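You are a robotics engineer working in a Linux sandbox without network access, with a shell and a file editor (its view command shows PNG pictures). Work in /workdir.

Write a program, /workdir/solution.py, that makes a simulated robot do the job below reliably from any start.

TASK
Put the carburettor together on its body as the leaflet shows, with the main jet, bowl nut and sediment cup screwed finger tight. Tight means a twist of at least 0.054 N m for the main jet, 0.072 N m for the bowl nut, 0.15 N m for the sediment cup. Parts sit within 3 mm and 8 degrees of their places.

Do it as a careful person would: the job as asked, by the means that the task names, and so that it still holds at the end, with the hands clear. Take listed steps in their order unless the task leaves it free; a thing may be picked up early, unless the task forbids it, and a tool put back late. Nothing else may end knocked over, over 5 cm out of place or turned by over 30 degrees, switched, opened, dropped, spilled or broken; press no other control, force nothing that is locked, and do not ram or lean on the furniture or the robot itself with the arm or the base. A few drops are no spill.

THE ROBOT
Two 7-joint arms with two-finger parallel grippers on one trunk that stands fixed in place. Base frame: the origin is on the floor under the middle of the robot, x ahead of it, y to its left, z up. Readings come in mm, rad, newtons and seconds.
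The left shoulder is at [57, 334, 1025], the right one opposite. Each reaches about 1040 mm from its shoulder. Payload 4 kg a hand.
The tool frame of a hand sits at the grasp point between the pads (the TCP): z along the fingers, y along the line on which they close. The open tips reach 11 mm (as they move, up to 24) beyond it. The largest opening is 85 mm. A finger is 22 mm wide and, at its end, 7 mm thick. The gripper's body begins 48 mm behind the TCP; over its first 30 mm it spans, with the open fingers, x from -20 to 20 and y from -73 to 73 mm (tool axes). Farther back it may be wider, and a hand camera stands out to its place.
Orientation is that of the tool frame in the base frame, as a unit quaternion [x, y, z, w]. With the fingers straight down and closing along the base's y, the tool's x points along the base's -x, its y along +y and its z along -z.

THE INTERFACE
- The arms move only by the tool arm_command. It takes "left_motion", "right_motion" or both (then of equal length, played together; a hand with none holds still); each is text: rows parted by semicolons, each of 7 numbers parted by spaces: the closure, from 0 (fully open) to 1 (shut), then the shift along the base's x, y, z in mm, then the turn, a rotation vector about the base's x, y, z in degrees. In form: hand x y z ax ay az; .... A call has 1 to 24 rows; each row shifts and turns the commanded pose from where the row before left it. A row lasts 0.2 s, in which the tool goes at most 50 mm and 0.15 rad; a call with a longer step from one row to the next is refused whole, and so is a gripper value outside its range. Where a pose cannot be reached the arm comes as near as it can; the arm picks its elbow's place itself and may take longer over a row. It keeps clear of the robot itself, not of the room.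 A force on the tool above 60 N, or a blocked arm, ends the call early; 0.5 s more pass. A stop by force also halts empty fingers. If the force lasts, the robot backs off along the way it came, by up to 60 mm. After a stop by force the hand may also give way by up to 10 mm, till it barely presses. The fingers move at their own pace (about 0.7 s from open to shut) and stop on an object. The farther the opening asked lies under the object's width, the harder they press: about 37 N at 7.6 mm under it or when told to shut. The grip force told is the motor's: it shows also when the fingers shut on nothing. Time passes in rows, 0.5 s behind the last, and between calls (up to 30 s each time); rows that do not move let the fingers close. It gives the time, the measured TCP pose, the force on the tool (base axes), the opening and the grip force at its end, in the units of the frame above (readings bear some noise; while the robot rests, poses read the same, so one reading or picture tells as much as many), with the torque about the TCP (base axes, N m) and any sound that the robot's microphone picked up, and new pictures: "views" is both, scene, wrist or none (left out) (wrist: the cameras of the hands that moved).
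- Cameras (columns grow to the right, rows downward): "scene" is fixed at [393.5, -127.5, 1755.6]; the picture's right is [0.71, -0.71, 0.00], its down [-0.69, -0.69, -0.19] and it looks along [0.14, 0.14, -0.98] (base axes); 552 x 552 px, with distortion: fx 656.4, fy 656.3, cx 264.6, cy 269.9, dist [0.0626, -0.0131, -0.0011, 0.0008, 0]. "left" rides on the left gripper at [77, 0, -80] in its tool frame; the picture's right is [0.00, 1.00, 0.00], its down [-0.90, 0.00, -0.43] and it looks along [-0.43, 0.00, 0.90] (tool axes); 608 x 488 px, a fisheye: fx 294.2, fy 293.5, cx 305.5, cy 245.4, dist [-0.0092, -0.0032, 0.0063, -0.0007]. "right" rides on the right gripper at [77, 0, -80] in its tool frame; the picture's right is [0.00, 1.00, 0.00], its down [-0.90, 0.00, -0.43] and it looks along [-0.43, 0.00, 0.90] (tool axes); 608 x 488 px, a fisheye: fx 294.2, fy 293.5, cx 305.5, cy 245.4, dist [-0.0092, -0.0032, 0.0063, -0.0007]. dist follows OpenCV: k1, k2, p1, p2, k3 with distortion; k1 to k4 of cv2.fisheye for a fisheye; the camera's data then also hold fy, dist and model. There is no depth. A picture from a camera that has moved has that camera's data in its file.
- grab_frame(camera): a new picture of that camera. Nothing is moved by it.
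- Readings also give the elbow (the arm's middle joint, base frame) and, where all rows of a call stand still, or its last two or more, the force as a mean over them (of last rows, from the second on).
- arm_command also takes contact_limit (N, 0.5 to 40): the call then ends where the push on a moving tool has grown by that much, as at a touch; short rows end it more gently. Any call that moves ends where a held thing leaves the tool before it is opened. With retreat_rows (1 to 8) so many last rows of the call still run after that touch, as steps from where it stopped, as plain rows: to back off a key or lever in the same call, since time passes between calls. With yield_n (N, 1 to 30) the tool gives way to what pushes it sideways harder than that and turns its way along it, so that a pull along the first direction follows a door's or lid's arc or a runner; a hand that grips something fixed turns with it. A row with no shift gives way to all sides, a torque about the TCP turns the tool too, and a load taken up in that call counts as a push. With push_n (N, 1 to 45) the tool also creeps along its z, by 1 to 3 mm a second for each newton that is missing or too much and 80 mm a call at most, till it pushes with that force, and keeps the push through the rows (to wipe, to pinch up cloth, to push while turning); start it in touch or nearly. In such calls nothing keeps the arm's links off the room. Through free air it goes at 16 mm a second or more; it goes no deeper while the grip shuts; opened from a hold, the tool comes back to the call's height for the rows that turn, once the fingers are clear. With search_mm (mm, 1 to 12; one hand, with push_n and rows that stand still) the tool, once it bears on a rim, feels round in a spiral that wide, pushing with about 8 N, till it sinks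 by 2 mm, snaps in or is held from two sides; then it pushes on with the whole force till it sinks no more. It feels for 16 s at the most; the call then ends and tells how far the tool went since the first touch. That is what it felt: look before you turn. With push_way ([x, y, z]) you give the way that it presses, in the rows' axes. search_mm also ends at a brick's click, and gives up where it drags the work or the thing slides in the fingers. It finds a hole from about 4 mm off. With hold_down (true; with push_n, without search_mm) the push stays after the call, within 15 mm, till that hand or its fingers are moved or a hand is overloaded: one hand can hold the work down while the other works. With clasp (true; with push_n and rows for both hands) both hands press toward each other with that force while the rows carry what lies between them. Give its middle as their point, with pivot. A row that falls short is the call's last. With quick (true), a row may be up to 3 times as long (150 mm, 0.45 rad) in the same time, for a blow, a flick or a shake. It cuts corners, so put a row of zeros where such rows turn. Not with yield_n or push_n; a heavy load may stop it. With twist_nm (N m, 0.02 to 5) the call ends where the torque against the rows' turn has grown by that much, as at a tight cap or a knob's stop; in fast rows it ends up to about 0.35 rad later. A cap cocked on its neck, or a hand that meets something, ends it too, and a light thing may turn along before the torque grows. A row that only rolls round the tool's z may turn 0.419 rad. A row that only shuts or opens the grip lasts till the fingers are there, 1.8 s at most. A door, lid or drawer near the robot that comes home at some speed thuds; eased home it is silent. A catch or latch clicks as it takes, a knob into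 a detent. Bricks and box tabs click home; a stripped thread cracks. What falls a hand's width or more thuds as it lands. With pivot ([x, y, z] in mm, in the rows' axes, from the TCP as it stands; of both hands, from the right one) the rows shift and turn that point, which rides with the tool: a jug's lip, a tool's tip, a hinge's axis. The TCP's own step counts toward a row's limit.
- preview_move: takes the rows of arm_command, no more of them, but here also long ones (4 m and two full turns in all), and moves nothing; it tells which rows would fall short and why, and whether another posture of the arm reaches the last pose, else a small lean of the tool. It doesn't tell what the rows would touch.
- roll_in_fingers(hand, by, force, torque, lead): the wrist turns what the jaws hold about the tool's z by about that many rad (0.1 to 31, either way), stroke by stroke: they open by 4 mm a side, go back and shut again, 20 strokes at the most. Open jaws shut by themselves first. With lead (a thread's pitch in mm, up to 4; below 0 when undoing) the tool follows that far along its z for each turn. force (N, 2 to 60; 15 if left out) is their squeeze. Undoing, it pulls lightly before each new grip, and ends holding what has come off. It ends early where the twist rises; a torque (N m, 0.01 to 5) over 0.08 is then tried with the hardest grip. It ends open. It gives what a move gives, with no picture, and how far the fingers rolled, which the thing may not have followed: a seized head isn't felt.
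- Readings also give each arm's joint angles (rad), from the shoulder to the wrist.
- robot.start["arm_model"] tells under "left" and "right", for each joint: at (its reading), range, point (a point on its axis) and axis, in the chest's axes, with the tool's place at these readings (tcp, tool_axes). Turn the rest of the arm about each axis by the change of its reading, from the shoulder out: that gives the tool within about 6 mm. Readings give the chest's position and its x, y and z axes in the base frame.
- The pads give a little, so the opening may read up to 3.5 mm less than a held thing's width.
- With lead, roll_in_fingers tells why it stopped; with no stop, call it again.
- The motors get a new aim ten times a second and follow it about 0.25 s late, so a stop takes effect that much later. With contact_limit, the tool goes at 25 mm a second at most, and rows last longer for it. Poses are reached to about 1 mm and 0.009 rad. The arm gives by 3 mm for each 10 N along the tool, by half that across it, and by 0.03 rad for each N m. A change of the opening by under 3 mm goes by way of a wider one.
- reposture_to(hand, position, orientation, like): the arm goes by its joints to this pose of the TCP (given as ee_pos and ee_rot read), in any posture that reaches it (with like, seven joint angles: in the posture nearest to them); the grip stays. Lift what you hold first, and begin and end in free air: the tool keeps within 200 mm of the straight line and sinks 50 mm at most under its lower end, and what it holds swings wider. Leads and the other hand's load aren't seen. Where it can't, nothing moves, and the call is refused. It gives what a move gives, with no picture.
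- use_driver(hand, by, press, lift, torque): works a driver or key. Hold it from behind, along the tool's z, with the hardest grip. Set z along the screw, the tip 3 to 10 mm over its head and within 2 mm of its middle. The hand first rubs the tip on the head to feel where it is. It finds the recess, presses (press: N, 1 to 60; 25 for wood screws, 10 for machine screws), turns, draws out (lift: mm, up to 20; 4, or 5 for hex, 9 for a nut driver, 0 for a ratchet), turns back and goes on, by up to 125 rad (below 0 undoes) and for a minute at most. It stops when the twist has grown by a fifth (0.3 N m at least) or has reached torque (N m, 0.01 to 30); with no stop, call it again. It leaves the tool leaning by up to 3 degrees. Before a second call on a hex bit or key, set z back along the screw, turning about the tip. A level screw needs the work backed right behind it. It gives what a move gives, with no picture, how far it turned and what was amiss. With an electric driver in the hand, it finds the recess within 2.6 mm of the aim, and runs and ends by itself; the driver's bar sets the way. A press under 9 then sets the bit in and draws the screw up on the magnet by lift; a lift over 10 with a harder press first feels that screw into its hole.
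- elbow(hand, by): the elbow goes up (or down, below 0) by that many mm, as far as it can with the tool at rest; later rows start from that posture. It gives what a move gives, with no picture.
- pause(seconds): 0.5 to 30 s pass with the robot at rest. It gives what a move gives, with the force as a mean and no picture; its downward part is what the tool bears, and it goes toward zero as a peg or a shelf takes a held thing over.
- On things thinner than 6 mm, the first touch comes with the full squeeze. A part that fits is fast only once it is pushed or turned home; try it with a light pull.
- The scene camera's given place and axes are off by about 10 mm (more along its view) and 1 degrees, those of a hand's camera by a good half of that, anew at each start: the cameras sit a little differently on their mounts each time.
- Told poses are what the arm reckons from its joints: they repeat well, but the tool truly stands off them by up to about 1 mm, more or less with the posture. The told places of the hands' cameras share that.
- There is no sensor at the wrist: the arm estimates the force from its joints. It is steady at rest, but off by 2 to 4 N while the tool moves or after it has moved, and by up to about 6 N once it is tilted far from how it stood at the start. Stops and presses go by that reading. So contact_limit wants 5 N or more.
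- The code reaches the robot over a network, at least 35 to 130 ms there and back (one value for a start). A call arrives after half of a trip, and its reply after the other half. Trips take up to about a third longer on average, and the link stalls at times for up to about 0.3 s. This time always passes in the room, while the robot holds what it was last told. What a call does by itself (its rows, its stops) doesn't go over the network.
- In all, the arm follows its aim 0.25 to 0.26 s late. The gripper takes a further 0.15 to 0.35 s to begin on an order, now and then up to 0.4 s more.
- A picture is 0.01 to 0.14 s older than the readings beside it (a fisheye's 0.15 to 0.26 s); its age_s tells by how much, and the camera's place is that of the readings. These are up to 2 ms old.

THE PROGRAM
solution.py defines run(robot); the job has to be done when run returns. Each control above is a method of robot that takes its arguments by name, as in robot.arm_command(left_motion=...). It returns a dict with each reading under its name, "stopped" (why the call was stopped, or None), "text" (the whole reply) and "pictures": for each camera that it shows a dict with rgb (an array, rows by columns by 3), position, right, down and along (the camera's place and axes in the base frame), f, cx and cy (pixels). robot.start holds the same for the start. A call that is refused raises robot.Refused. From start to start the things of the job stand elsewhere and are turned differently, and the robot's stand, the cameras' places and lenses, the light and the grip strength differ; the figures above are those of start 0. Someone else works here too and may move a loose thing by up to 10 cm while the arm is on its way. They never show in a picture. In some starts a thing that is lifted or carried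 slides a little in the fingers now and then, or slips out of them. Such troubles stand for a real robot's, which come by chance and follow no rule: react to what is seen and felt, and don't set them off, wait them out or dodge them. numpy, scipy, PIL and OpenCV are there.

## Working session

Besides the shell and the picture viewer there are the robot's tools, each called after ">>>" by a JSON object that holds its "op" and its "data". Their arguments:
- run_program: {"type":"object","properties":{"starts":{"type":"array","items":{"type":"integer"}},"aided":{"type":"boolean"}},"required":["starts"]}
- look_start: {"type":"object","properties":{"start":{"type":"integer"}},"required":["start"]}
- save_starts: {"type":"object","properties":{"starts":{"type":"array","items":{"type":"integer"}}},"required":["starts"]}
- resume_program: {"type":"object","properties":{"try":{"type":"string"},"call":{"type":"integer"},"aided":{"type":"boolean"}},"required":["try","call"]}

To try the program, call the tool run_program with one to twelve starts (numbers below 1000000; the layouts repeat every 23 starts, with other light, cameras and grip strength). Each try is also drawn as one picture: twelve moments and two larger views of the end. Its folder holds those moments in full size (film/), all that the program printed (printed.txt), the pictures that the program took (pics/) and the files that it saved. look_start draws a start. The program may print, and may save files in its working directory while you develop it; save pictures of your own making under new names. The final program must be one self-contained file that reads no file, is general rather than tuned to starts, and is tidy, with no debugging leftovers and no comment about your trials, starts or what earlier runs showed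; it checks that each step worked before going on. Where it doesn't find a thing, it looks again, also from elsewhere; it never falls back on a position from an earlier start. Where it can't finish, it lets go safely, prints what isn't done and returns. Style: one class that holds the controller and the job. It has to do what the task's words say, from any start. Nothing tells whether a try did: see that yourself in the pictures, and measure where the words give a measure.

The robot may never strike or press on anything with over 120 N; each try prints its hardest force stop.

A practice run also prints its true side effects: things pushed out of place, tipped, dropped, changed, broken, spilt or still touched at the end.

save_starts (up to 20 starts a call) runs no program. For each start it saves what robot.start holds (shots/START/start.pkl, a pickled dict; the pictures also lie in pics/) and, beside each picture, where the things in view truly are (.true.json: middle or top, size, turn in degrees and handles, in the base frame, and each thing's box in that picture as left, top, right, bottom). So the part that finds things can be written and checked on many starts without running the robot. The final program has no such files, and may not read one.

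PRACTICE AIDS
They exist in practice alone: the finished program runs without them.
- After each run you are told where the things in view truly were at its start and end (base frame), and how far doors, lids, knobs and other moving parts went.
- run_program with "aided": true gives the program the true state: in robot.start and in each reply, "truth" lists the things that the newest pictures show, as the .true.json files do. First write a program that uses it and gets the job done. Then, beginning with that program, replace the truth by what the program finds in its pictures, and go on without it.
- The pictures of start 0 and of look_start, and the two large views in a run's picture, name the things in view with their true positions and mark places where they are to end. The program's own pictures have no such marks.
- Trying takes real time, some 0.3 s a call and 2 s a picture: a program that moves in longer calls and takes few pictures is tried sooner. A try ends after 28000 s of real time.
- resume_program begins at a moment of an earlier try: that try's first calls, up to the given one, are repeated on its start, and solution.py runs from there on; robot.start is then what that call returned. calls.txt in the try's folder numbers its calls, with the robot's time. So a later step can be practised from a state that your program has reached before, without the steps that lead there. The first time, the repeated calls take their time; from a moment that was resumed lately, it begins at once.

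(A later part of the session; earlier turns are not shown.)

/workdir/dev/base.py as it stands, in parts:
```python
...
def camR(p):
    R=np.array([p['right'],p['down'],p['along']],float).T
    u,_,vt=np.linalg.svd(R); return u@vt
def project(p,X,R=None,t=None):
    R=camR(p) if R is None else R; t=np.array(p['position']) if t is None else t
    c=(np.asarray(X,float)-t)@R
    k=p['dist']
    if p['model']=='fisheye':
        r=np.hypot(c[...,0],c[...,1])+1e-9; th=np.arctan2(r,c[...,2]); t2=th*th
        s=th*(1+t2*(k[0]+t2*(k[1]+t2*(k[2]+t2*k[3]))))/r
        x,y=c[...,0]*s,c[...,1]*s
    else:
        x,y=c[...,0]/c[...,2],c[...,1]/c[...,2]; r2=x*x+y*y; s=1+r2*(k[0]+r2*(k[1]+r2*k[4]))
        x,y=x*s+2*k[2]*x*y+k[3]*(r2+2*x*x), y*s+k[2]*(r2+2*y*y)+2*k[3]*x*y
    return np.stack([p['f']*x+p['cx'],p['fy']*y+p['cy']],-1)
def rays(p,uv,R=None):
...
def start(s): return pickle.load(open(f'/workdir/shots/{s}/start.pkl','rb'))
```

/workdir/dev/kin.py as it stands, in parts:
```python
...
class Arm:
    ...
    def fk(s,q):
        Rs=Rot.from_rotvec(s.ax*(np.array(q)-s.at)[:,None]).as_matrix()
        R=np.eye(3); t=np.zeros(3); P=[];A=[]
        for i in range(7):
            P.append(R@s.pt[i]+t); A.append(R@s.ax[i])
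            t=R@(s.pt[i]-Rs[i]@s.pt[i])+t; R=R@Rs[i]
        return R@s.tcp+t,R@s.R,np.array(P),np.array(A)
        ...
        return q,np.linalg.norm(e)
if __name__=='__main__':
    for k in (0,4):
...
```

```bash
cd /workdir; head -36 runs/004_start18/printed.txt | cut -c1-200; cat > dev/sheet.py <<'EOF'
import sys,pickle,cv2,numpy as np
def sheet(ims,cols,out,labels=None):
    ims=[np.ascontiguousarray(i) for i in ims]
    if labels:
        for i,l in zip(ims,labels): cv2.putText(i,str(l),(4,14),0,0.45,(255,0,255),1)
    h=max(i.shape[0] for i in ims); w=max(i.shape[1] for i in ims)
    ims=[np.pad(i,((0,h-i.shape[0]),(0,w-i.shape[1]),(0,0))) for i in ims]
    while len(ims)%cols: ims.append(ims[0]*0)
    cv2.imwrite(out,np.vstack([np.hstack(ims[i:i+cols]) for i in range(0,len(ims),cols)])[:,:,::-1])
def zoom(im,c,r,k):
    M=np.float32([[k,0,(r-c[0])*k],[0,k,(r-c[1])*k]]); return cv2.warpAffine(im,M,(int(2*r*k),int(2*r*k)),flags=cv2.INTER_CUBIC)
EOF
cd dev; python3 -c "
from sheet import *
S=pickle.load(open('../runs/004_start18/shots.pkl','rb'))
print([(i,s['tag']) for i,s in enumerate(S)])
sheet([S[i]['rgb'] for i in (0,2,4,7,16,14,25,26,27)],3,'../v/a.png',[S[i]['tag'] for i in (0,2,4,7,16,14,25,26,27)])
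"
```

```text
<class 'list'> ['emulsion tube', 'float needle', 'float', 'hinge pin', 'bowl seal', 'float bowl', 'fibre washer', 'fuel strainer', 'cup seal', 'main jet', 'bowl nut', 'sediment cup', 'seal board', 'no
3.0/2.0 left [300.5, 400.6, 1149.8] [0.0, 1.0, -0.003, 0.0] F [-0.5, 0.8, -0.2] T [0.08, 0.0, 0.14] gap 85.0 0.1 q [0.908, -0.312, 0.831, 1.682, 0.225, 1.669, 3.063]
5.8/3.8 turned [383.0, -531.9, 1070.6] [0.942, -0.336, 0.001, 0.0] F [0.5, -0.4, -0.2] T [-0.08, 0.08, 0.02] gap 85.0 0.1 q [-1.405, 0.372, -1.187, 1.566, 0.347, 1.438, -0.49]
7.5/5.9 a [479.2, -408.4, 999.7] [1.0, 0.0, 0.0, 0.001] F [-0.7, -0.7, -2.1] T [0.08, -0.19, -0.13] gap 85.0 0.1 q [-0.922, 0.604, -1.211, 1.593, 0.578, 1.351, -0.361]
8.6/6.6 p [479.2, -408.5, 999.5] [1.0, -0.001, 0.0, 0.001] F [-0.6, -0.6, -1.8] T [0.03, -0.19, -0.14] gap 85.0 0.0 q [-0.923, 0.604, -1.211, 1.595, 0.578, 1.349, -0.363]
9.6/7.2 p [479.2, -408.5, 999.5] [1.0, -0.001, 0.0, 0.001] F [-0.6, -0.4, -2.0] T [-0.01, -0.18, -0.15] gap 85.0 0.1 q [-0.922, 0.604, -1.211, 1.595, 0.578, 1.349, -0.363]
10.7/7.8 p [479.2, -408.5, 999.5] [1.0, -0.001, 0.0, 0.001] F [-0.9, -0.3, -1.6] T [-0.06, -0.23, -0.16] gap 85.0 0.0 q [-0.922, 0.604, -1.211, 1.595, 0.578, 1.349, -0.363]
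11.4/8.3 z [479.2, -408.5, 999.5] [1.0, -0.001, 0.0, 0.001] F [-0.7, -0.5, -1.6] T [-0.03, -0.2, -0.16] gap 85.0 0.0 q [-0.923, 0.604, -1.211, 1.595, 0.578, 1.349, -0.363]
12.2/9.4 z [479.2, -408.5, 999.5] [1.0, -0.001, 0.0, 0.001] F [-0.9, -0.4, -1.6] T [-0.05, -0.23, -0.17] gap 85.0 0.1 q [-0.922, 0.604, -1.211, 1.595, 0.578, 1.349, -0.363]
12.9/9.9 z [479.2, -408.5, 999.5] [1.0, -0.001, 0.0, 0.001] F [-0.8, -0.7, -2.1] T [-0.02, -0.2, -0.15] gap 85.0 0.0 q [-0.923, 0.604, -1.211, 1.595, 0.578, 1.349, -0.363]
13.7/10.5 0.3 [480.1, -409.1, 999.8] [1.0, -0.001, 0.0, 0.001] F [-0.8, -0.3, -1.6] T [-0.01, -0.2, -0.11] gap 85.0 0.1 q [-0.922, 0.606, -1.21, 1.592, 0.578, 1.351, -0.361]
14.5/11.3 0.3 [480.1, -409.1, 999.7] [1.0, -0.001, 0.0, 0.001] F [-0.7, -0.2, -1.6] T [0.01, -0.19, -0.11] gap 85.0 0.0 q [-0.922, 0.606, -1.21, 1.592, 0.578, 1.351, -0.361]
15.2/11.8 0.3 [480.1, -409.1, 999.8] [1.0, -0.001, 0.0, 0.001] F [-0.5, 0.1, -1.6] T [-0.06, -0.15, -0.09] gap 85.0 0.1 q [-0.922, 0.604, -1.21, 1.592, 0.578, 1.351, -0.361]
16.0/12.3 g0.00 [480.1, -409.1, 999.8] [1.0, -0.001, 0.0, 0.001] F [-0.2, 0.2, -2.1] T [-0.05, -0.11, -0.09] gap 85.0 0.0 q [-0.922, 0.604, -1.21, 1.592, 0.578, 1.351, -0.361]
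17.1/16.1 grip 0.00 [480.1, -409.1, 999.8] [1.0, -0.001, 0.0, 0.001] F [-0.5, 0.1, -2.3] T [-0.06, -0.15, -0.09] gap 85.0 0.1 q [-0.922, 0.604, -1.21, 1.592, 0.578, 1.351, -0.361]
18.3/16.8 g0.25 [480.4, -408.8, 999.8] [1.0, -0.001, 0.0, 0.001] F [-0.6, -1.0, -1.0] T [0.11, -0.17, -0.02] gap 64.0 0.1 q [-0.92, 0.606, -1.21, 1.592, 0.578, 1.351, -0.361]
19.3/19.3 grip 0.25 [480.5, -408.8, 999.9] [1.0, -0.001, 0.0, 0.001] F [-0.4, -0.9, -0.9] T [0.08, -0.12, -0.02] gap 64.0 0.1 q [-0.92, 0.606, -1.21, 1.592, 0.578, 1.351, -0.361]
20.8/20.3 g0.50 [480.4, -408.8, 999.9] [1.0, -0.001, 0.0, 0.001] F [-0.4, -1.1, -0.8] T [0.08, -0.12, -0.03] gap 42.1 0.1 q [-0.92, 0.606, -1.21, 1.592, 0.578, 1.351, -0.361]
21.8/22.7 grip 0.50 [480.4, -408.8, 999.9] [1.0, -0.001, 0.0, 0.001] F [-0.6, -1.2, -0.6] T [0.09, -0.14, -0.03] gap 42.1 0.1 q [-0.92, 0.606, -1.21, 1.592, 0.578, 1.351, -0.361]
23.1/23.8 g0.70 [480.4, -408.8, 999.9] [1.0, -0.001, 0.0, 0.001] F [-0.8, -1.2, -0.8] T [0.09, -0.19, -0.03] gap 25.4 0.0 q [-0.92, 0.606, -1.21, 1.592, 0.578, 1.351, -0.361]
24.1/26.7 grip 0.70 [480.5, -408.8, 999.9] [1.0, -0.001, 0.0, 0.001] F [-1.2, -1.2, -0.3] T [0.11, -0.26, -0.03] gap 25.4 0.1 q [-0.92, 0.606, -1.21, 1.592, 0.578, 1.351, -0.361]
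25.4/27.8 g0.80 [480.5, -408.8, 999.9] [1.0, -0.001, 0.0, 0.001] F [-1.3, -1.3, -0.7] T [0.11, -0.28, -0.02] gap 17.2 0.1 q [-0.92, 0.606, -1.21, 1.592, 0.578, 1.351, -0.361]
26.4/30.2 grip 0.80 [480.4, -408.8, 999.9] [1.0, -0.001, 0.0, 0.001] F [-1.3, -1.5, -1.0] T [0.13, -0.28, -0.05] gap 17.2 0.0 q [-0.92, 0.606, -1.21, 1.592, 0.578, 1.351, -0.361]
27.6/31.1 g0.90 [480.4, -408.8, 999.9] [1.0, -0.001, 0.0, 0.001] F [-0.9, -1.9, -0.7] T [0.17, -0.22, -0.07] gap 8.6 0.1 q [-0.92, 0.606, -1.21, 1.592, 0.578, 1.351, -0.361]
28.7/34.3 grip 0.90 [480.5, -408.8, 999.9] [1.0, -0.001, 0.0, 0.001] F [-0.6, -2.1, -0.3] T [0.21, -0.18, -0.08] gap 8.6 0.1 q [-0.92, 0.606, -1.21, 1.592, 0.578, 1.351, -0.361]
30.1/35.5 g0.95 [480.4, -408.8, 999.8] [1.0, -0.001, 0.0, 0.001] F [0.0, -1.8, 0.0] T [0.14, -0.11, -0.1] gap 4.3 0.1 q [-0.92, 0.606, -1.21, 1.592, 0.578, 1.351, -0.361]
31.2/37.9 grip 0.95 [480.4, -408.8, 999.9] [1.0, -0.001, 0.0, 0.001] F [-0.6, -2.1, -0.1] T [0.17, -0.2, -0.09] gap 4.3 0.0 q [-0.92, 0.606, -1.21, 1.592, 0.578, 1.351, -0.361]
32.2/38.8 g1.00 [480.4, -408.8, 999.9] [1.0, -0.001, 0.0, 0.001] F [-0.2, -2.0, -0.3] T [0.19, -0.14, -0.1] gap 0.0 16.9 q [-0.92, 0.606, -1.21, 1.592, 0.578, 1.351, -0.361]
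33.3/41.5 grip 1.00 [480.5, -408.8, 999.9] [1.0, -0.001, 0.0, 0.001] F [-0.4, -1.9, -0.3] T [0.17, -0.19, -0.11] gap 0.0 16.4 q [-0.92, 0.606, -1.21, 1.592, 0.578, 1.351, -0.361]
34.8/42.7 g0.90 [480.4, -408.8, 999.9] [1.0, -0.001, 0.0, 0.001] F [-0.4, -2.0, 0.6] T [0.16, -0.18, -0.13] gap 8.2 0.0 q [-0.92, 0.606, -1.21, 1.592, 0.578, 1.351, -0.361]
35.9/46.0 grip 0.90 [480.4, -408.8, 999.9] [1.0, -0.001, 0.0, 0.001] F [-0.3, -1.9, 0.8] T [0.15, -0.17, -0.12] gap 8.2 0.1 q [-0.92, 0.606, -1.21, 1.592, 0.578, 1.351, -0.361]
37.3/47.3 g0.50 [480.5, -408.8, 999.9] [1.0, -0.001, 0.0, 0.001] F [-0.2, -1.8, 0.3] T [0.14, -0.14, -0.1] gap 42.9 0.1 q [-0.92, 0.606, -1.21, 1.592, 0.578, 1.351, -0.361]
38.4/50.2 grip 0.50 [480.5, -408.8, 999.9] [1.0, -0.001, 0.0, 0.001] F [-0.5, -1.8, 0.3] T [0.15, -0.18, -0.1] gap 42.9 0.1 q [-0.92, 0.606, -1.21, 1.592, 0.578, 1.351, -0.361]
42.2/56.8 ring 0 [508.9, -409.9, 869.7] [1.0, -0.001, 0.0, 0.001] F [0.1, 1.0, -0.7] T [-0.18, 0.01, -0.01] gap 85.0 0.0 q [-0.782, 0.796, -1.021, 1.716, 0.763, 1.082, -0.494]
45.0/62.5 ring 45 [509.5, -408.7, 870.3] [0.924, 0.384, 0.0, -0.001] F [-0.3, -0.5, -0.3] T [0.07, 0.02, -0.12] gap 85.0 0.0 q [-0.843, 0.904, -1.204, 1.709, 0.906, 1.199, 0.18]
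47.9/68.8 ring 90 [508.9, -409.0, 870.2] [0.707, 0.707, -0.003, 0.001] F [0.4, -1.4, -1.2] T [0.21, -0.01, -0.1] gap 85.0 0.0 q [-0.873, 1.004, -1.346, 1.709, 1.019, 1.312, 0.874]
[(0, 'grip 0.00'), (1, 'grip 0.25'), (2, 'grip 0.50'), (3, 'grip 0.70'), (4, 'grip 0.80'), (5, 'grip 0.90'), (6, 'grip 0.95'), (7, 'grip 1.00'), (8, 'grip 0.90'), (9, 'grip 0.50'), (10, 'ring 0'), (11, 'ring 45'), (12, 'ring 90'), (13, 'ring 135'), (14, 'ring2 90'), (15, 'ring2 45'), (16, 'ring2 0'), (17, 'ring2 -45'), (18, 'ring2 -90'), (19, 'ring2 -135'), (20, 'tilt -90 20'), (21, 'tilt -90 -20'), (22, 'tilt 0 20'), (23, 'tilt 0 -20'), (24, 'tilt 90 20'), (25, 'tilt 90 -20'), (26, 'tilt 150 -25'), (27, 'tilt 150 0')]
```

View /workdir/v/a.png

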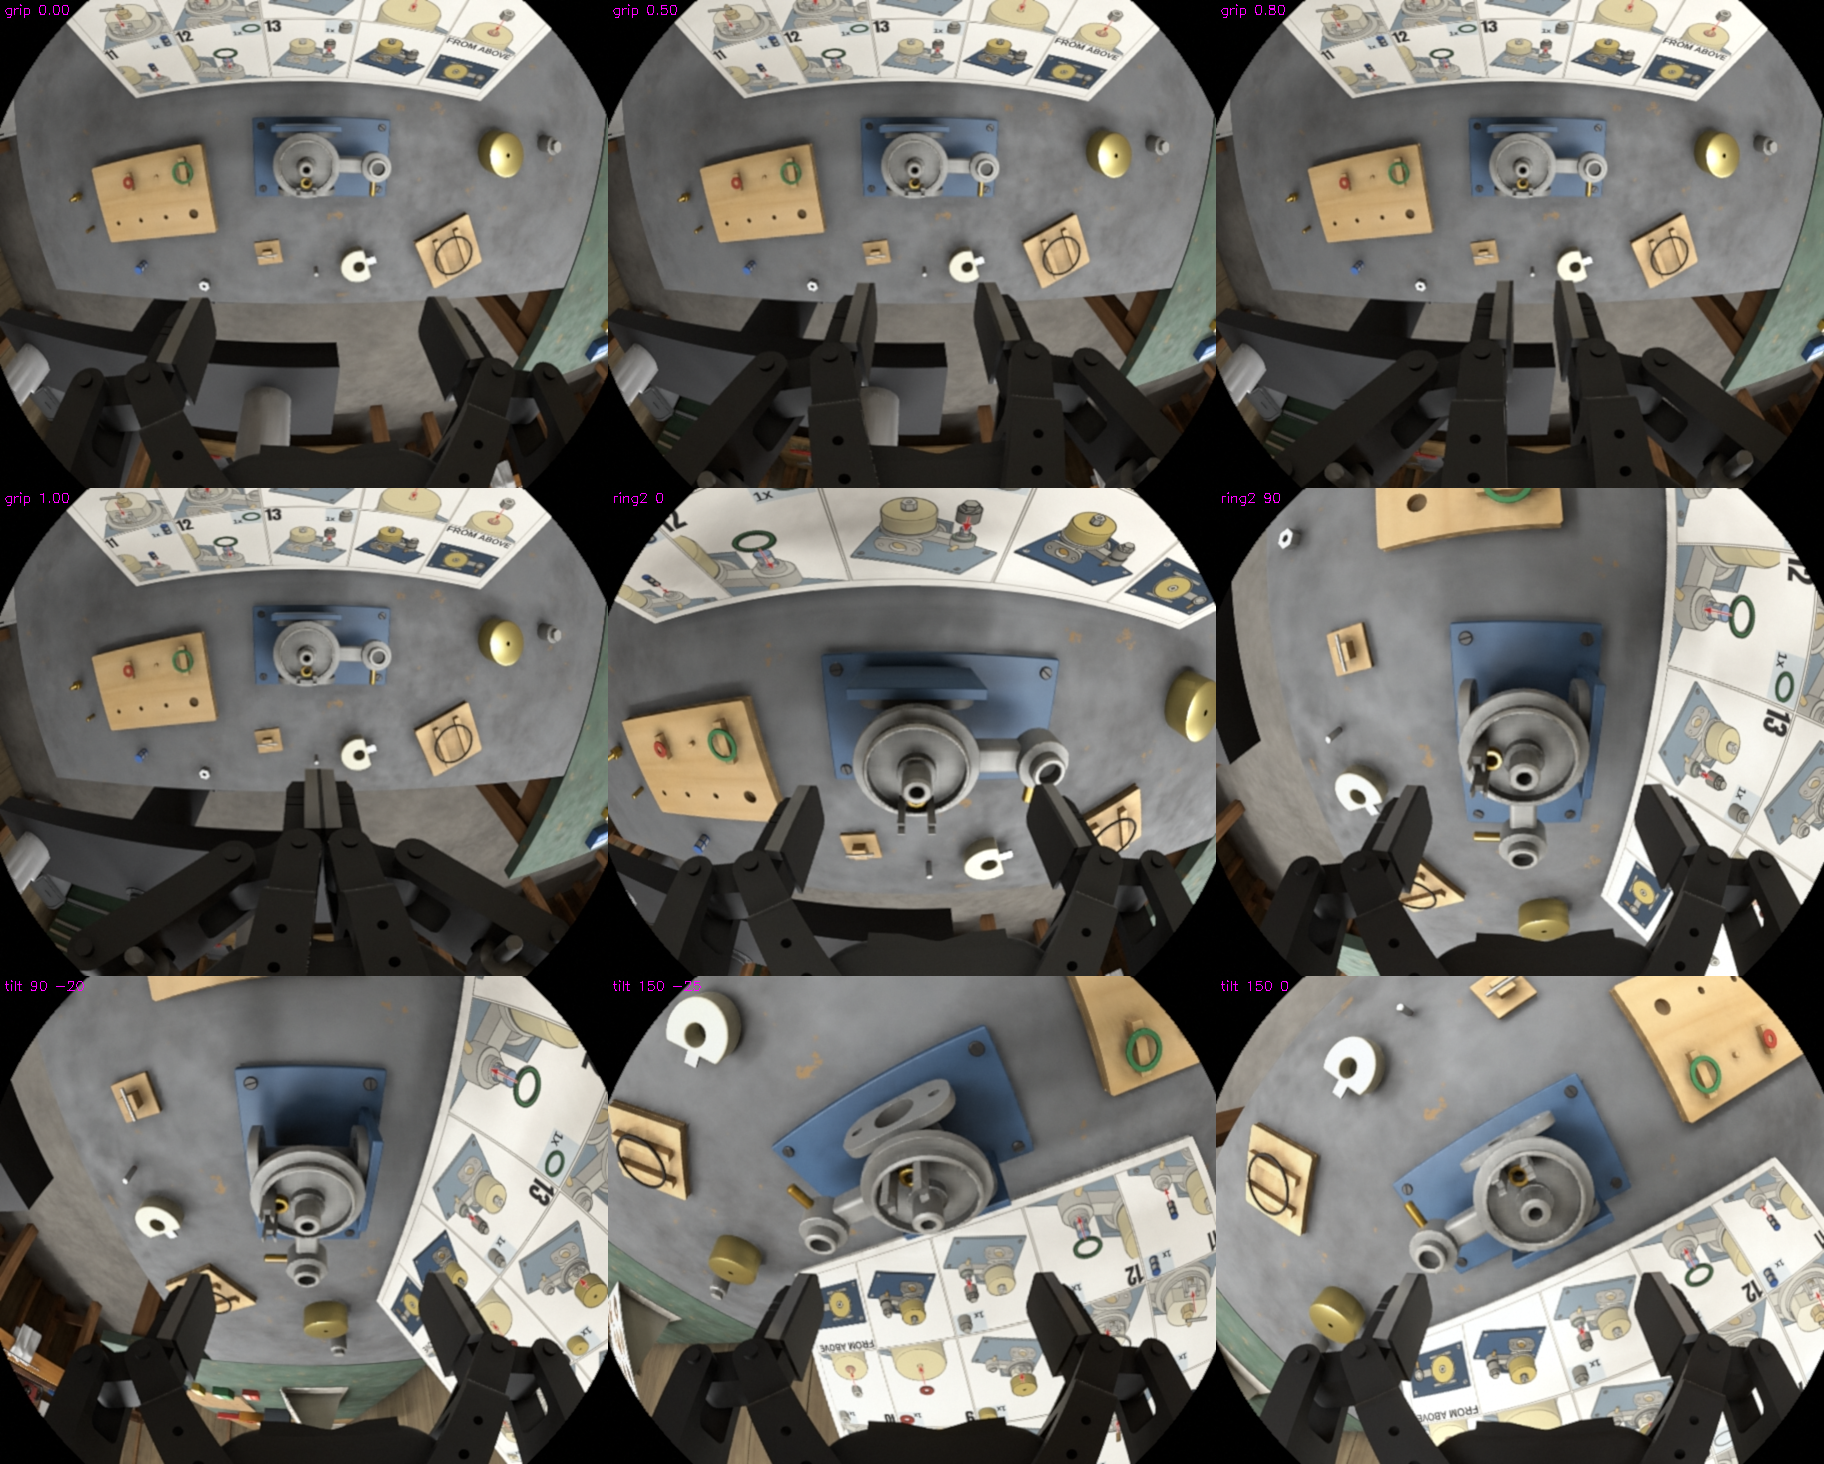

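```bash
cd /workdir/dev; cat > ba.py <<'EOF'
from base import *
from scipy.optimize import least_squares
from scipy.sparse import lil_matrix
import sys
def rot(v): return Rot.from_rotvec(v).as_matrix()
def tracks(S):
    sift=cv2.SIFT_create(contrastThreshold=0.015, enable_precise_upscale=True); F=[]
    for s in S:
        g=cv2.cvtColor(s['rgb'],cv2.COLOR_RGB2GRAY); m=np.zeros_like(g); cv2.circle(m,(305,245),300,255,-1); m[285:,:]=0; m[285:400,225:410]=255
        k,d=sift.detectAndCompute(g,m); F.append((np.array([a.pt for a in k]),d))
    par={}
    def find(a):
        while par.setdefault(a,a)!=a: a=par[a]
        return a
    bf=cv2.BFMatcher()
    for i in range(len(S)):
        for j in range(i):
            ms=[a for a,b in bf.knnMatch(F[i][1],F[j][1],k=2) if a.distance<0.7*b.distance]
            if not ms: continue
            a=np.array([m.queryIdx for m in ms]); b=np.array([m.trainIdx for m in ms])
            da=rays(S[i],F[i][0][a]); db=rays(S[j],F[j][0][b]); t=np.array(S[j]['position'])-S[i]['position']
            n=np.cross(da,db); ok=abs(n@t)/np.linalg.norm(n,axis=1)<14
            for x,y in zip(a[ok],b[ok]): par[find((i,x))]=find((j,y))
    T={}
    for a in list(par): T.setdefault(find(a),[]).append(a)
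    obs=[];X=[]
    for t in T.values():
        if len(t)<4 or len({a[0] for a in t})<len(t): continue
        A=np.zeros((3,3)); b=np.zeros(3)
        for i,k in t:
            d=rays(S[i],F[i][0][k]); M=np.eye(3)-np.outer(d,d); A+=M; b+=M@S[i]['position']
        x=np.linalg.solve(A,b)
        if not 720<x[2]<1000: continue
        if max(np.linalg.norm(project(S[i],x)-F[i][0][k]) for i,k in t)>25: continue
        for i,k in t: obs.append((i,len(X),*F[i][0][k]))
        X.append(x)
    return np.array(obs),np.array(X)
def solve(S,obs,X,intr=False,sp=0.3,sr=0.001):
    n=len(S); I=obs[:,0].astype(int); J=obs[:,1].astype(int)
    def cams(x):
        out=[]
        for i,s in enumerate(S):
            e=x[12+6*i:18+6*i]; p=dict(s)
            R=rot(e[:3])@s['R']@rot(x[:3])@s['R'].T@camR(s); t=np.array(s['position'])+s['R']@x[3:6]+e[3:]
            p.update(right=R[:,0],down=R[:,1],along=R[:,2],position=t,f=s['f']*(1+x[6]),fy=s['fy']*(1+x[6]+x[9]),cx=s['cx']+x[7],cy=s['cy']+x[8],dist=np.array(s['dist'])+[x[10],x[11],0,0]); out.append(p)
        return out
    k=12+6*n
    def f(x):
        C=cams(x); P=x[k:].reshape(-1,3); r=np.zeros((len(obs),2))
        for i in range(n): r[I==i]=project(C[i],P[J[I==i]])-obs[I==i,2:]
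        return np.r_[r.ravel()/0.4,x[:6]/[.02,.02,.02,10,10,10],x[6:12]/(np.array([.02,5,5,.01,.02,.02])*(1 if intr else 1e-4)),(x[12:k].reshape(-1,6)/[sr,sr,sr,sp,sp,sp]).ravel()]
    x=np.r_[np.zeros(k),X.ravel()]
    Sp=lil_matrix((2*len(obs)+k,len(x)),dtype=int)
    for o in range(len(obs)):
        Sp[2*o:2*o+2,:12]=1; Sp[2*o:2*o+2,12+6*I[o]:18+6*I[o]]=1; Sp[2*o:2*o+2,k+3*J[o]:k+3*J[o]+3]=1
    for i in range(k): Sp[2*len(obs)+i,i]=1
    from scipy.optimize._numdiff import approx_derivative, group_columns
    import scipy.sparse as sps, scipy.sparse.linalg as spl
    g=group_columns(Sp)
    for it in range(14):
        r=f(x); Jm=approx_derivative(f,x,method='2-point',abs_step=1e-6,sparsity=(Sp,g))
        w=np.ones(len(r)); e=np.linalg.norm(r[:2*len(obs)].reshape(-1,2),axis=1); c=max(1.5,20*0.6**it); w[:2*len(obs)]=np.repeat(1/(1+(e/c)**2),2)
        H=(Jm.T@sps.diags(w)@Jm+1e-6*sps.eye(len(x))).tocsc(); x=x-spl.spsolve(H,Jm.T@(w*r))
    print('median px',np.median(e)*0.4,'rot deg',np.degrees(x[:3]).round(2),'t',x[3:6].round(2),'intr',x[6:12].round(4))
    return x,cams(x),x[k:].reshape(-1,3),x[12:k].reshape(-1,6)
if __name__=='__main__':
    S=pickle.load(open(sys.argv[1]+'/shots.pkl','rb')); S=[S[0]]+S[10:]
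    for s in S[:6]: print((s['R'].T@(s['position']-s['P'])).round(2),(s['R'].T@camR(s))[:,2].round(4))
    obs,X=tracks(S); print(len(obs),len(X))
    solve(S,obs,X,True)
    x,C,X,E=solve(S,obs,X)
    for s,e in zip(S,E): print(s['tag'],np.degrees(e[:3]).round(2),e[3:].round(2))
    print(np.sort(X[:,2][X[:,2]<750]).round(1))
    pickle.dump(C,open('C18.pkl','wb'))
EOF
time python3 ba.py ../runs/004_start18
```

```text
[ 76.7   0.6 -79. ] [-4.298e-01  2.000e-04  9.029e-01]
[ 76.9   0.1 -79.3] [-4.299e-01  4.000e-04  9.029e-01]
[ 7.664e+01 -4.000e-02 -7.924e+01] [-4.328e-01  1.000e-04  9.015e-01]
[ 76.55  -0.22 -79.33] [-0.431  -0.0017  0.9024]
[ 76.72   0.13 -79.16] [-0.4314 -0.0023  0.9021]
[ 7.648e+01  1.000e-02 -7.952e+01] [-4.306e-01 -8.000e-04  9.025e-01]
2679 425
median px 0.2770011908318228 rot deg [-0.15  0.04 -0.14] t [-3.7  -4.95  1.61] intr [ 1.400e-03  8.384e-01  1.519e-01 -2.000e-04 -1.500e-03  4.000e-04]
median px 0.2777215823763443 rot deg [-0.02  0.08 -0.09] t [-3.7  -5.07  1.65] intr [ 0.  0.  0. -0. -0. -0.]
grip 0.00 [-0.01  0.02 -0.02] [-0.03  0.22  0.04]
ring 0 [ 0.02  0.01 -0.  ] [-0.09 -0.06  0.07]
ring 45 [ 0.02 -0.03 -0.  ] [-0.13 -0.03 -0.16]
ring 90 [-0.01 -0.   -0.01] [ 0.07  0.04 -0.15]
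ring 135 [-0.02  0.01  0.  ] [ 0.24 -0.13  0.07]
ring2 90 [ 0.01 -0.02  0.01] [-0.18 -0.01 -0.26]
ring2 45 [ 0.01 -0.06  0.01] [-0.26  0.24  0.12]
ring2 0 [ 0.04  0.01 -0.01] [ 0.08 -0.24 -0.06]
ring2 -45 [ 0.01  0.01 -0.04] [-0.01 -0.02 -0.06]
ring2 -90 [-0.04 -0.01 -0.03] [ 0.04 -0.07  0.15]
ring2 -135 [-0.01 -0.01  0.03] [-0.1  -0.21  0.03]
tilt -90 20 [0.01 0.   0.  ] [-0.02 -0.08  0.09]
tilt -90 -20 [ 0.01 -0.01  0.03] [-0.16 -0.12  0.08]
tilt 0 20 [0.05 0.03 0.03] [0.1  0.32 0.03]
tilt 0 -20 [-0.03  0.02 -0.02] [ 0.08 -0.09 -0.16]
tilt 90 20 [-0.01 -0.03 -0.02] [ 0.09  0.   -0.2 ]
tilt 90 -20 [-0.01 -0.    0.04] [-0.   -0.07 -0.15]
tilt 150 -25 [-0.    0.01  0.01] [0.05 0.23 0.41]
tilt 150 0 [0.01 0.   0.01] [0.22 0.09 0.11]
[713.7 731.1 736.  736.5 737.2 737.7 737.8 738.4 738.4 738.6 739.2 739.2
 739.2 739.2 739.2 739.3 739.9 739.9 739.9 740.  741.1 741.2 742.3 743.1
 743.5 743.7 744.2 744.3 744.3 744.5 744.7 744.8 745.  745.1 745.1 745.1
 745.2 745.2 745.7 746.  746.  746.3 747.4 747.5 748.  748.1 748.5 748.6
 748.7 749.3 749.3 749.7 749.7 749.8]
real	0m5.672s
user	0m6.622s
sys	0m0.361s
```

```bash
cd /workdir/dev; python3 -c "
from kin import *
S=pickle.load(open('../runs/004_start18/shots.pkl','rb'))
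a=Arm(start(18),'right')
for s in S:
    Rc=camR(s)
    print(s['tag'],s['position'],s['P'],(Rc.T@(s['P']-s['position'])).round(2),Rot.from_matrix(Rc.T@s['R']).as_rotvec(degrees=True).round(2),(a.fk(s['q'])[0]-s['P']).round(1))
print(np.array([s['q'] for s in S[:14]])/(2*np.pi/4096))
for k in range(0,23,3):
    st=start(k); p=st['pictures']['right']; R=Rot.from_quat(st['right_ee_rot']).as_matrix(); print((R.T@(p['position']-st['right_ee_pos'])).round(2), (R.T@p['along']).round(4))
"
```

```text
grip 0.00 [ 556.8 -409.7 1078.8] [ 480.1 -409.1  999.8] [ -0.56  35.3  104.3 ] [ 19.99  19.94 -88.48] [0.1 0.  0. ]
grip 0.25 [ 557.1 -409.4 1078.9] [ 480.5 -408.8  999.9] [ -0.56  35.21 104.25] [ 20.    19.94 -88.49] [-0.2  0.6 -0.7]
grip 0.50 [ 557.1 -409.4 1078.9] [ 480.4 -408.8  999.9] [ -0.56  35.3  104.3 ] [ 20.    19.94 -88.49] [-0.1  0.6 -0.7]
grip 0.70 [ 557.1 -409.4 1078.9] [ 480.5 -408.8  999.9] [ -0.56  35.21 104.25] [ 20.    19.94 -88.49] [-0.2  0.6 -0.7]
grip 0.80 [ 557.1 -409.4 1078.9] [ 480.4 -408.8  999.9] [ -0.56  35.3  104.3 ] [ 19.99  19.94 -88.48] [-0.1  0.6 -0.7]
grip 0.90 [ 557.1 -409.4 1078.9] [ 480.5 -408.8  999.9] [ -0.56  35.21 104.25] [ 20.    19.94 -88.49] [-0.2  0.6 -0.7]
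grip 0.95 [ 557.1 -409.4 1078.9] [ 480.4 -408.8  999.9] [ -0.56  35.3  104.3 ] [ 20.    19.94 -88.49] [-0.1  0.6 -0.7]
grip 1.00 [ 557.1 -409.4 1078.9] [ 480.5 -408.8  999.9] [ -0.56  35.21 104.25] [ 20.    19.94 -88.49] [-0.2  0.6 -0.7]
grip 0.90 [ 557.1 -409.4 1078.9] [ 480.4 -408.8  999.9] [ -0.56  35.3  104.3 ] [ 20.    19.94 -88.49] [-0.1  0.6 -0.7]
grip 0.50 [ 557.1 -409.4 1078.9] [ 480.5 -408.8  999.9] [ -0.56  35.21 104.25] [ 20.    19.94 -88.49] [-0.2  0.6 -0.7]
ring 0 [ 585.8 -410.   949. ] [ 508.9 -409.9  869.7] [-8.0000e-02  3.5340e+01  1.0466e+02] [ 20.01  19.93 -88.49] [-0.3  0.9 -0.3]
ring 45 [ 563.6 -354.5  949.6] [ 509.5 -408.7  870.3] [1.0000e-01 3.4800e+01 1.0461e+02] [ 20.14  20.09 -88.47] [0.1 0.3 0. ]
ring 90 [ 508.9 -332.   949.1] [ 508.9 -409.   870.2] [  0.46  34.88 104.58] [ 19.97  20.09 -88.49] [ 0.1  0.5 -0.3]
ring 135 [ 454.5 -355.6  949.4] [ 508.4 -409.7  869.9] [  0.23  35.06 104.51] [ 19.99  20.12 -88.59] [-0.2 -0.2 -0.5]
ring2 90 [ 508.9 -331.6  924.2] [ 509.  -408.3  844.9] [  0.11  34.78 104.7 ] [ 19.98  20.03 -88.44] [0.9 0.2 0.1]
ring2 45 [ 563.4 -354.9  923.7] [ 509.1 -408.9  844.6] [ -0.19  34.99 104.39] [ 20.03  20.03 -88.43] [-0.3  0.1 -0.5]
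ring2 0 [ 586.3 -409.4  924. ] [ 509.5 -409.   844.9] [ -0.25  35.08 104.52] [ 20.07  19.92 -88.53] [-0.1 -0.1 -0.2]
ring2 -45 [ 563.1 -463.5  924.5] [ 508.8 -408.7  845.2] [ -0.28  35.62 104.74] [ 19.95  19.94 -88.43] [0.5 0.3 0.3]
ring2 -90 [ 508.3 -486.9  924.1] [ 508.4 -409.6  845. ] [ -0.18  35.86 104.62] [ 19.84  20.05 -88.54] [0.6 0.6 0.4]
ring2 -135 [ 454.6 -463.9  924.6] [ 509.1 -409.2  845.4] [  0.44  35.6  104.72] [ 19.89  20.05 -88.56] [0.5 0.3 0.2]
tilt -90 20 [ 508.3 -424.6  978.1] [ 508.1 -379.7  877.2] [ -0.    35.5  104.58] [ 20.03  19.89 -88.59] [-0.3  0.4 -0.3]
tilt -90 -20 [ 509.2 -523.8  921.2] [ 509.3 -423.5  873.5] [8.0000e-02 3.6030e+01 1.0506e+02] [ 19.85  19.95 -88.5 ] [ 0.1 -0.2  0.3]
tilt 0 20 [ 525.  -409.2  978.5] [ 480.  -409.   877.7] [ -0.47  35.07 104.67] [ 20.11  20.   -88.46] [ 0.2  0.5 -0.3]
tilt 0 -20 [ 630.1 -409.8  928.6] [ 530.9 -409.3  880.2] [ -0.16  35.35 104.57] [ 20.09  19.93 -88.52] [0.1 0.7 0.2]
tilt 90 20 [ 508.1 -393.5  978.4] [ 508.7 -438.1  877.6] [  0.44  34.55 104.67] [ 19.96  20.   -88.53] [ 0.2  0.6 -0.1]
tilt 90 -20 [ 509.8 -294.9  921.1] [ 509.5 -394.1  873. ] [  0.32  35.02 104.54] [ 20.14  20.11 -88.42] [0.2 0.1 0.1]
tilt 150 -25 [ 415.3 -355.9  898.9] [ 505.  -406.9  859.7] [  0.47  35.54 104.5 ] [ 19.91  20.2  -88.46] [ 0.6  0.5 -0.2]
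tilt 150 0 [ 453.3 -377.4  943.8] [ 520.3 -415.6  864.9] [  0.82  35.21 104.56] [ 19.91  20.11 -88.48] [ 0.4 -0.5 -0.1]
[[-601.05055245  393.74678273 -788.79736275 1037.82264587  376.79741791
   880.71507197 -235.33541153]
 [-599.74675515  395.05058002 -788.79736275 1037.82264587  376.79741791
   880.71507197 -235.33541153]
 [-599.74675515  395.05058002 -788.79736275 1037.82264587  376.79741791
   880.71507197 -235.33541153]
 [-599.74675515  395.05058002 -788.79736275 1037.82264587  376.79741791
   880.71507197 -235.33541153]
 [-599.74675515  395.05058002 -788.79736275 1037.82264587  376.79741791
   880.71507197 -235.33541153]
 [-599.74675515  395.05058002 -788.79736275 1037.82264587  376.79741791
   880.71507197 -235.33541153]
 [-599.74675515  395.05058002 -788.79736275 1037.82264587  376.79741791
   880.71507197 -235.33541153]
 [-599.74675515  395.05058002 -788.79736275 1037.82264587  376.79741791
   880.71507197 -235.33541153]
 [-599.74675515  395.05058002 -788.79736275 1037.82264587  376.79741791
   880.71507197 -235.33541153]
 [-599.74675515  395.05058002 -788.79736275 1037.82264587  376.79741791
   880.71507197 -235.33541153]
 [-509.78474188  518.91132294 -665.58851849 1118.65807809  497.39866759
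   705.35433595 -322.03793157]
 [-549.55055934  589.3163768  -784.88597087 1114.09478756  590.6201741
   781.62647764  117.34175644]
 [-569.10751875  654.50624149 -877.45557873 1114.09478756  664.2847212
   855.29102474  569.75941739]
 [-582.79739033  722.30370077 -963.50620012 1114.09478756  726.8669913
   930.91126778 1038.47454452]]
[ 7.75e+01 -4.00e-02 -7.89e+01] [-4.311e-01 -9.000e-04  9.023e-01]
[ 7.744e+01 -4.000e-02 -7.916e+01] [-0.4314 -0.0016  0.9022]
[ 77.34  -0.34 -79.36] [-0.4287 -0.      0.9035]
[ 76.4  -0.7 -79. ] [-0.4298 -0.0025  0.9029]
[ 76.4   -0.21 -79.  ] [-4.303e-01  5.000e-04  9.027e-01]
[ 7.65e+01 -5.00e-02 -7.92e+01] [-4.303e-01  5.000e-04  9.027e-01]
[ 77.24  -0.4  -79.35] [-0.4295 -0.0024  0.9031]
[ 77.2   0.1 -79.5] [-4.312e-01  6.000e-04  9.023e-01]
```

```bash
cd /workdir/dev; cat >> sheet.py <<'EOF'
from base import *
def virtual(p,target,half,n=600,up=(0,0,1)):
    "pinhole crop looking at target, half = half width in mm at the target"
    t=np.array(p['position'],float); z=np.array(target)-t; D=np.linalg.norm(z); z/=D
    x=np.cross(z,up); 
    if np.linalg.norm(x)<0.05: x=np.cross(z,(1,0,0))
    x/=np.linalg.norm(x); y=np.cross(z,x)
    a=(np.arange(n)-n/2+.5)/n*2*half
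    G=np.array(target)+a[None,:,None]*x+a[:,None,None]*y
    m=project(p,G).astype(np.float32)
    im=cv2.remap(p['rgb'],m[...,0],m[...,1],cv2.INTER_CUBIC)
    def pr(X):
        d=np.asarray(X,float)-t; s=D/(d@z); return np.stack([(d@x*s/half+1)*n/2-.5,(d@y*s/half+1)*n/2-.5],-1)
    return im,pr
def draw(im,uv,col=(255,0,0)):
    for u in np.reshape(uv,(-1,2)):
        if np.isfinite(u).all() and abs(u).max()<5000: cv2.circle(im,(int(u[0]*16),int(u[1]*16)),12,col,-1,cv2.LINE_AA,4)
def ortho(p,c,z,half,n=600):
    a=(np.arange(n)-n/2+.5)/n*2*half
    G=np.stack(np.broadcast_arrays(c[0]-a[:,None],c[1]-a[None,:],z+0.),-1); m=project(p,G).astype(np.float32)
    return cv2.remap(p['rgb'],m[...,0],m[...,1],cv2.INTER_CUBIC)
EOF
python3 -c "
from sheet import *
C=pickle.load(open('C18.pkl','rb'))
ids=(5,7,9,16,17,10)
sheet([virtual(C[i],[505,-401,805],42)[0] for i in ids],3,'../v/a.png',[C[i]['tag'] for i in ids])
"
```

```text
(no output)
```

View /workdir/v/a.png

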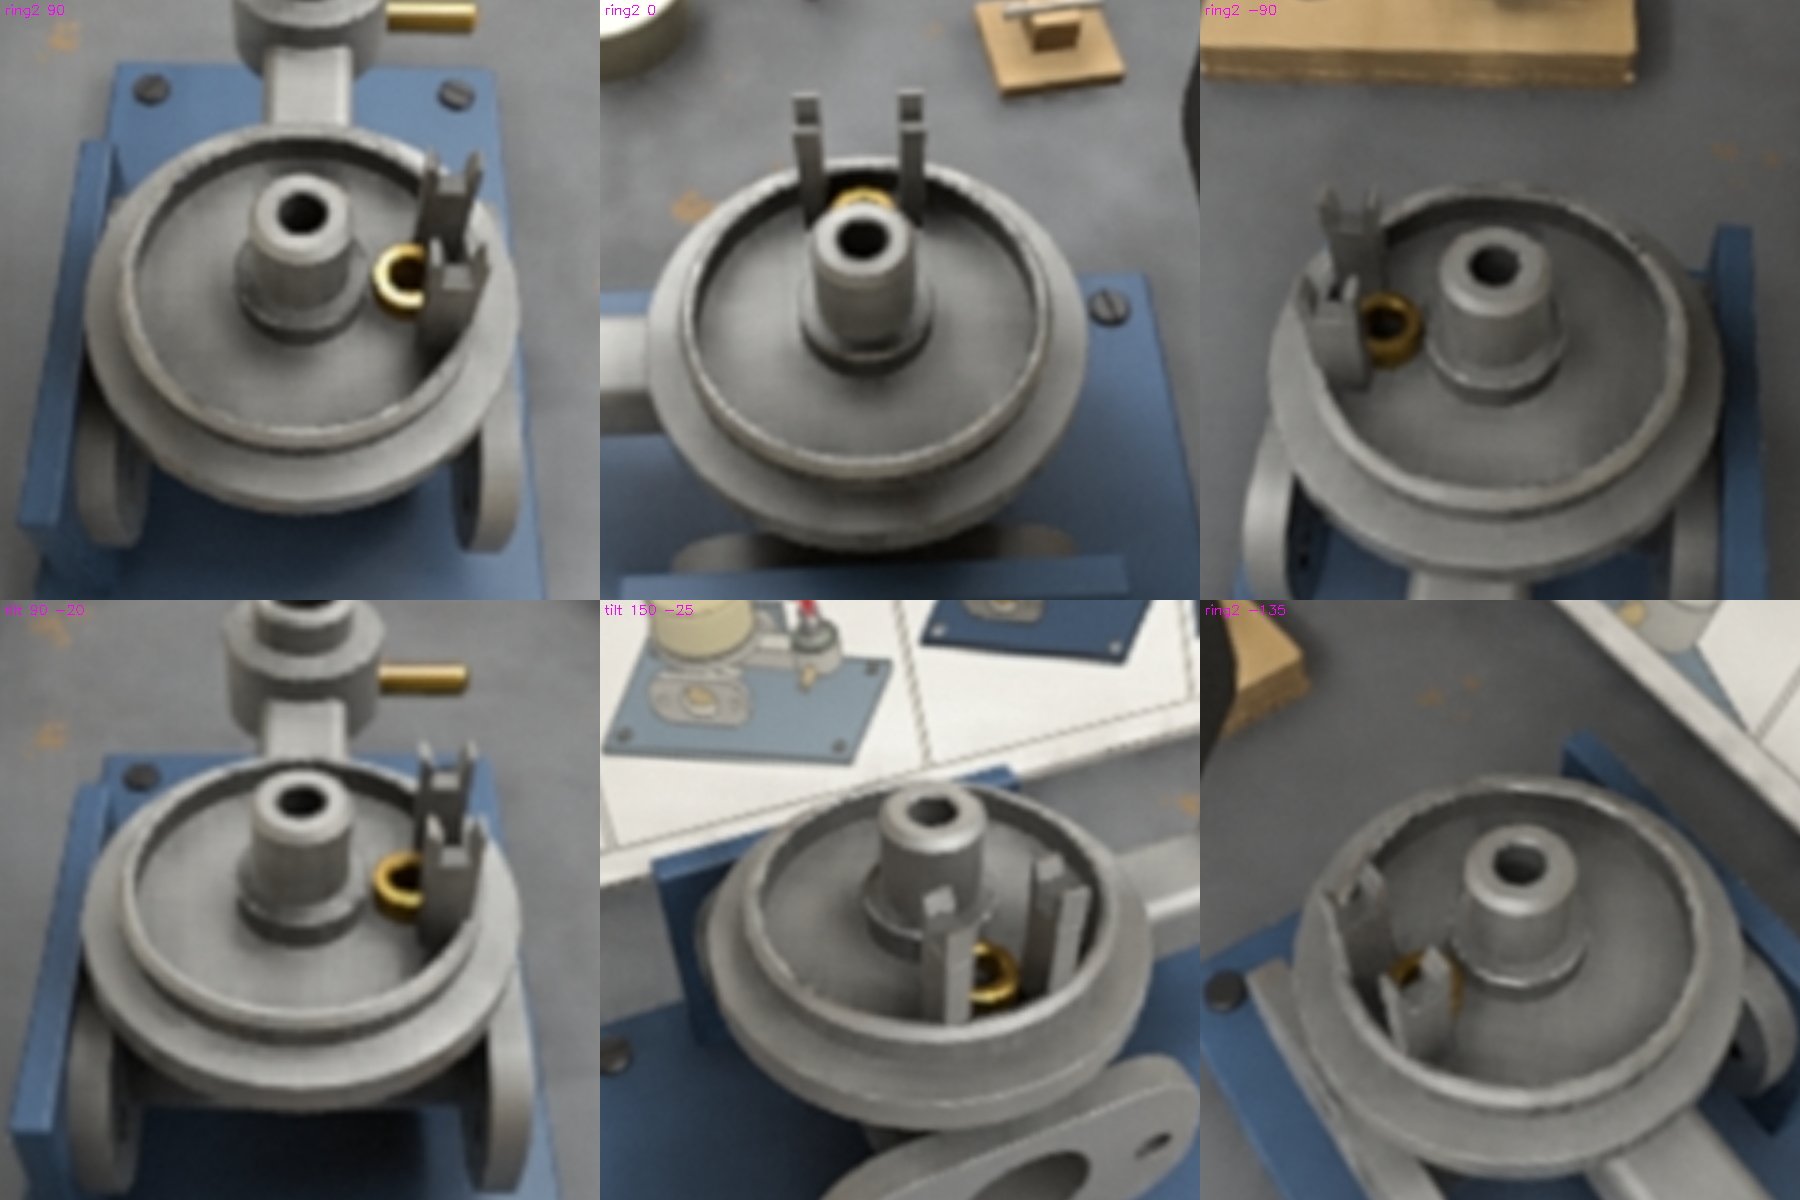

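```bash
cd /workdir/dev; cat > meas.py <<'EOF'
from sheet import *
from scipy.optimize import minimize
from scipy.ndimage import map_coordinates, maximum_filter
def grads(p,s=0.7):
    if 'G' not in p:
        L=np.log(cv2.GaussianBlur(p['rgb'].astype(np.float32),(0,0),s)+20)
        p['G']=np.dstack([cv2.Sobel(L,-1,1,0)/8,cv2.Sobel(L,-1,0,1)/8])
    return p['G']
def samp(G,uv):
    sh=uv.shape[:-1]; uv=uv.reshape(-1,2).astype(np.float32); n=len(uv); pad=(-n)%1000
    uv=np.pad(uv,((0,pad),(0,0))).reshape(-1,1000,2)
    o=np.concatenate([cv2.remap(np.ascontiguousarray(G[...,i:i+3]),uv[...,0],uv[...,1],cv2.INTER_CUBIC) for i in range(0,G.shape[2],3)],-1)
    return o.reshape(-1,G.shape[2])[:n].reshape(*sh,-1)
def energy(C,X,T):
    e=0
    for p in C:
        uv=project(p,X); t=project(p,X+0.05*T)-uv; t/=np.linalg.norm(t,axis=-1,keepdims=True)
        g=samp(grads(p),uv); gn=np.linalg.norm(g[...,:3]*t[...,1:]-g[...,3:]*t[...,:1],axis=-1); gt=np.linalg.norm(g[...,:3]*t[...,:1]+g[...,3:]*t[...,1:],axis=-1)
        e=e+np.sqrt(gn+0.002)-np.sqrt(gt+0.002)
    return e.mean(-1)/len(C)
A=np.linspace(0,2*np.pi,48,endpoint=False); CS=np.stack([np.cos(A),np.sin(A),0*A],-1); TN=np.stack([-np.sin(A),np.cos(A),0*A],-1)
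def fitcircle(C,c,r):
    f=lambda x:-energy(C,x[:3]+x[3]*CS,TN)
    x0=np.r_[c,r]; best=None
    o=minimize(f,x0,method='Nelder-Mead',options=dict(initial_simplex=np.vstack([x0,x0+0.5*np.eye(4)]),xatol=.01,fatol=1e-5))
    return o.x.round(2),round(-o.fun,3)
def profile(C,c,rs,zs,out=None,n=12):
    X=np.array([c[0],c[1],0])+rs[None,:,None,None]*CS+zs[:,None,None,None]*np.array([0,0,1.])
    E=energy(C,X,TN)
    pk=np.argwhere((E==maximum_filter(E,5))); pk=sorted(pk,key=lambda a:-E[tuple(a)])[:n]
    print([(round(float(rs[j]),1),round(float(zs[i]),1),round(float(E[i,j]),2)) for i,j in pk])
    return E
def tri(C,uvs):
    A=np.zeros((3,3)); b=np.zeros(3)
    for p,u in zip(C,uvs):
        d=rays(p,u); M=np.eye(3)-np.outer(d,d); A+=M; b+=M@p['position']
    return np.linalg.solve(A,b)
def fitline(C,a,b):
    a=np.array(a,float);b=np.array(b,float); T=(b-a)/np.linalg.norm(b-a); n1=np.cross(T,[0,0,1.]) if abs(T[2])<.5 else np.array([1.,0,0]); n2=np.cross(T,n1)
    X=a+np.linspace(0,1,20)[:,None]*(b-a); g=np.arange(-3,3.01,.1)
    E=energy(C,X+g[:,None,None,None]*n1+g[None,:,None,None]*n2,T); i,j=np.unravel_index(E.argmax(),E.shape)
    return ((a+b)/2+g[i]*n1+g[j]*n2).round(2),E.max().round(3)
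EOF
python3 -c "
from meas import *
C=pickle.load(open('C18.pkl','rb'))[1:]
def search(c,r,R=6):
    g=np.arange(-R,R+.1,0.75); X=np.stack(np.meshgrid(g,g,np.arange(-10,10.1,1),indexing='ij'),-1)+c
    E=energy(C,X[...,None,:]+r*CS[::3],TN[::3]); b=X[np.unravel_index(E.argmax(),E.shape)]
    o=fitcircle(C,b,r); print(o); return o[0]
post=search([505,-401,818],3.3)
boss=search([505,-471,805],6.5)
seat=search([491,-401,803],4.8)
E1=profile(C,post,np.arange(1,36,.2),np.arange(785,830,.2),n=20)
E2=profile(C,boss,np.arange(1,20,.2),np.arange(785,830,.2))
E3=profile(C,seat,np.arange(1,10,.2),np.arange(785,830,.2),n=6)
E=np.hstack([E1,E2,E3])[::-1]; im=np.clip(E/0.25*255,0,255).astype(np.uint8)
cv2.imwrite('../v/a.png',cv2.resize(im,None,fx=4,fy=4))
for a,b in (([550,-350,745],[550,-490,745]),([460,-350,745],[460,-490,745]),([470,-342,745],[540,-342,745]),([470,-496,745],[540,-496,745])):
    for d in (-3,0,3): print(fitline(C,np.add(a,[d,d,0]),np.add(b,[d,d,0])))
"
```

```text
(array([ 504.82, -405.82,  819.16,    2.91]), np.float64(0.693))
(array([ 504.64, -473.77,  807.3 ,    6.14]), np.float64(0.575))
(array([ 489.16, -405.65,  804.26,    5.15]), np.float64(0.263))
[(3.0, 819.2, 0.69), (24.0, 804.8, 0.34), (25.2, 802.4, 0.31), (32.0, 799.2, 0.29), (6.0, 819.6, 0.29), (6.8, 818.4, 0.28), (32.4, 795.0, 0.25), (24.6, 799.2, 0.24), (26.6, 800.8, 0.24), (5.8, 816.4, 0.22), (9.8, 800.4, 0.14), (27.8, 794.0, 0.14), (29.4, 785.2, 0.14), (28.0, 786.4, 0.13), (20.0, 810.2, 0.13), (19.4, 811.0, 0.13), (9.4, 804.2, 0.12), (17.4, 813.2, 0.11), (30.0, 809.6, 0.11), (29.6, 808.8, 0.11)]
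[(6.2, 807.4, 0.57), (14.8, 799.2, 0.29), (8.8, 807.2, 0.26), (9.6, 800.2, 0.21), (5.0, 802.0, 0.14), (12.8, 803.6, 0.13), (15.8, 796.0, 0.13), (11.2, 794.6, 0.11), (13.0, 791.8, 0.1), (9.6, 794.4, 0.09), (15.6, 785.0, 0.07), (15.0, 789.8, 0.06)]
[(2.8, 804.4, 0.38), (5.2, 804.2, 0.26), (5.2, 801.0, 0.18), (3.8, 798.6, 0.13), (3.4, 799.6, 0.13), (2.4, 796.2, 0.13)]
(array([ 550., -423.,  748.]), np.float64(0.084))
(array([ 552.2, -420. ,  746.1]), np.float64(0.173))
(array([ 553.3, -417. ,  742.7]), np.float64(0.162))
(array([ 460., -423.,  746.]), np.float64(0.129))
(array([ 460.3, -420. ,  745.4]), np.float64(0.131))
(array([ 460.2, -417. ,  745.6]), np.float64(0.131))
(array([ 502. , -346.7,  747.3]), np.float64(0.203))
(array([ 505. , -345. ,  743.7]), np.float64(0.16))
(array([ 508. , -342. ,  746.3]), np.float64(0.12))
(array([ 502. , -500. ,  744.2]), np.float64(0.147))
(array([ 505., -499.,  746.]), np.float64(0.121))
(array([ 508., -496.,  748.]), np.float64(0.057))
```

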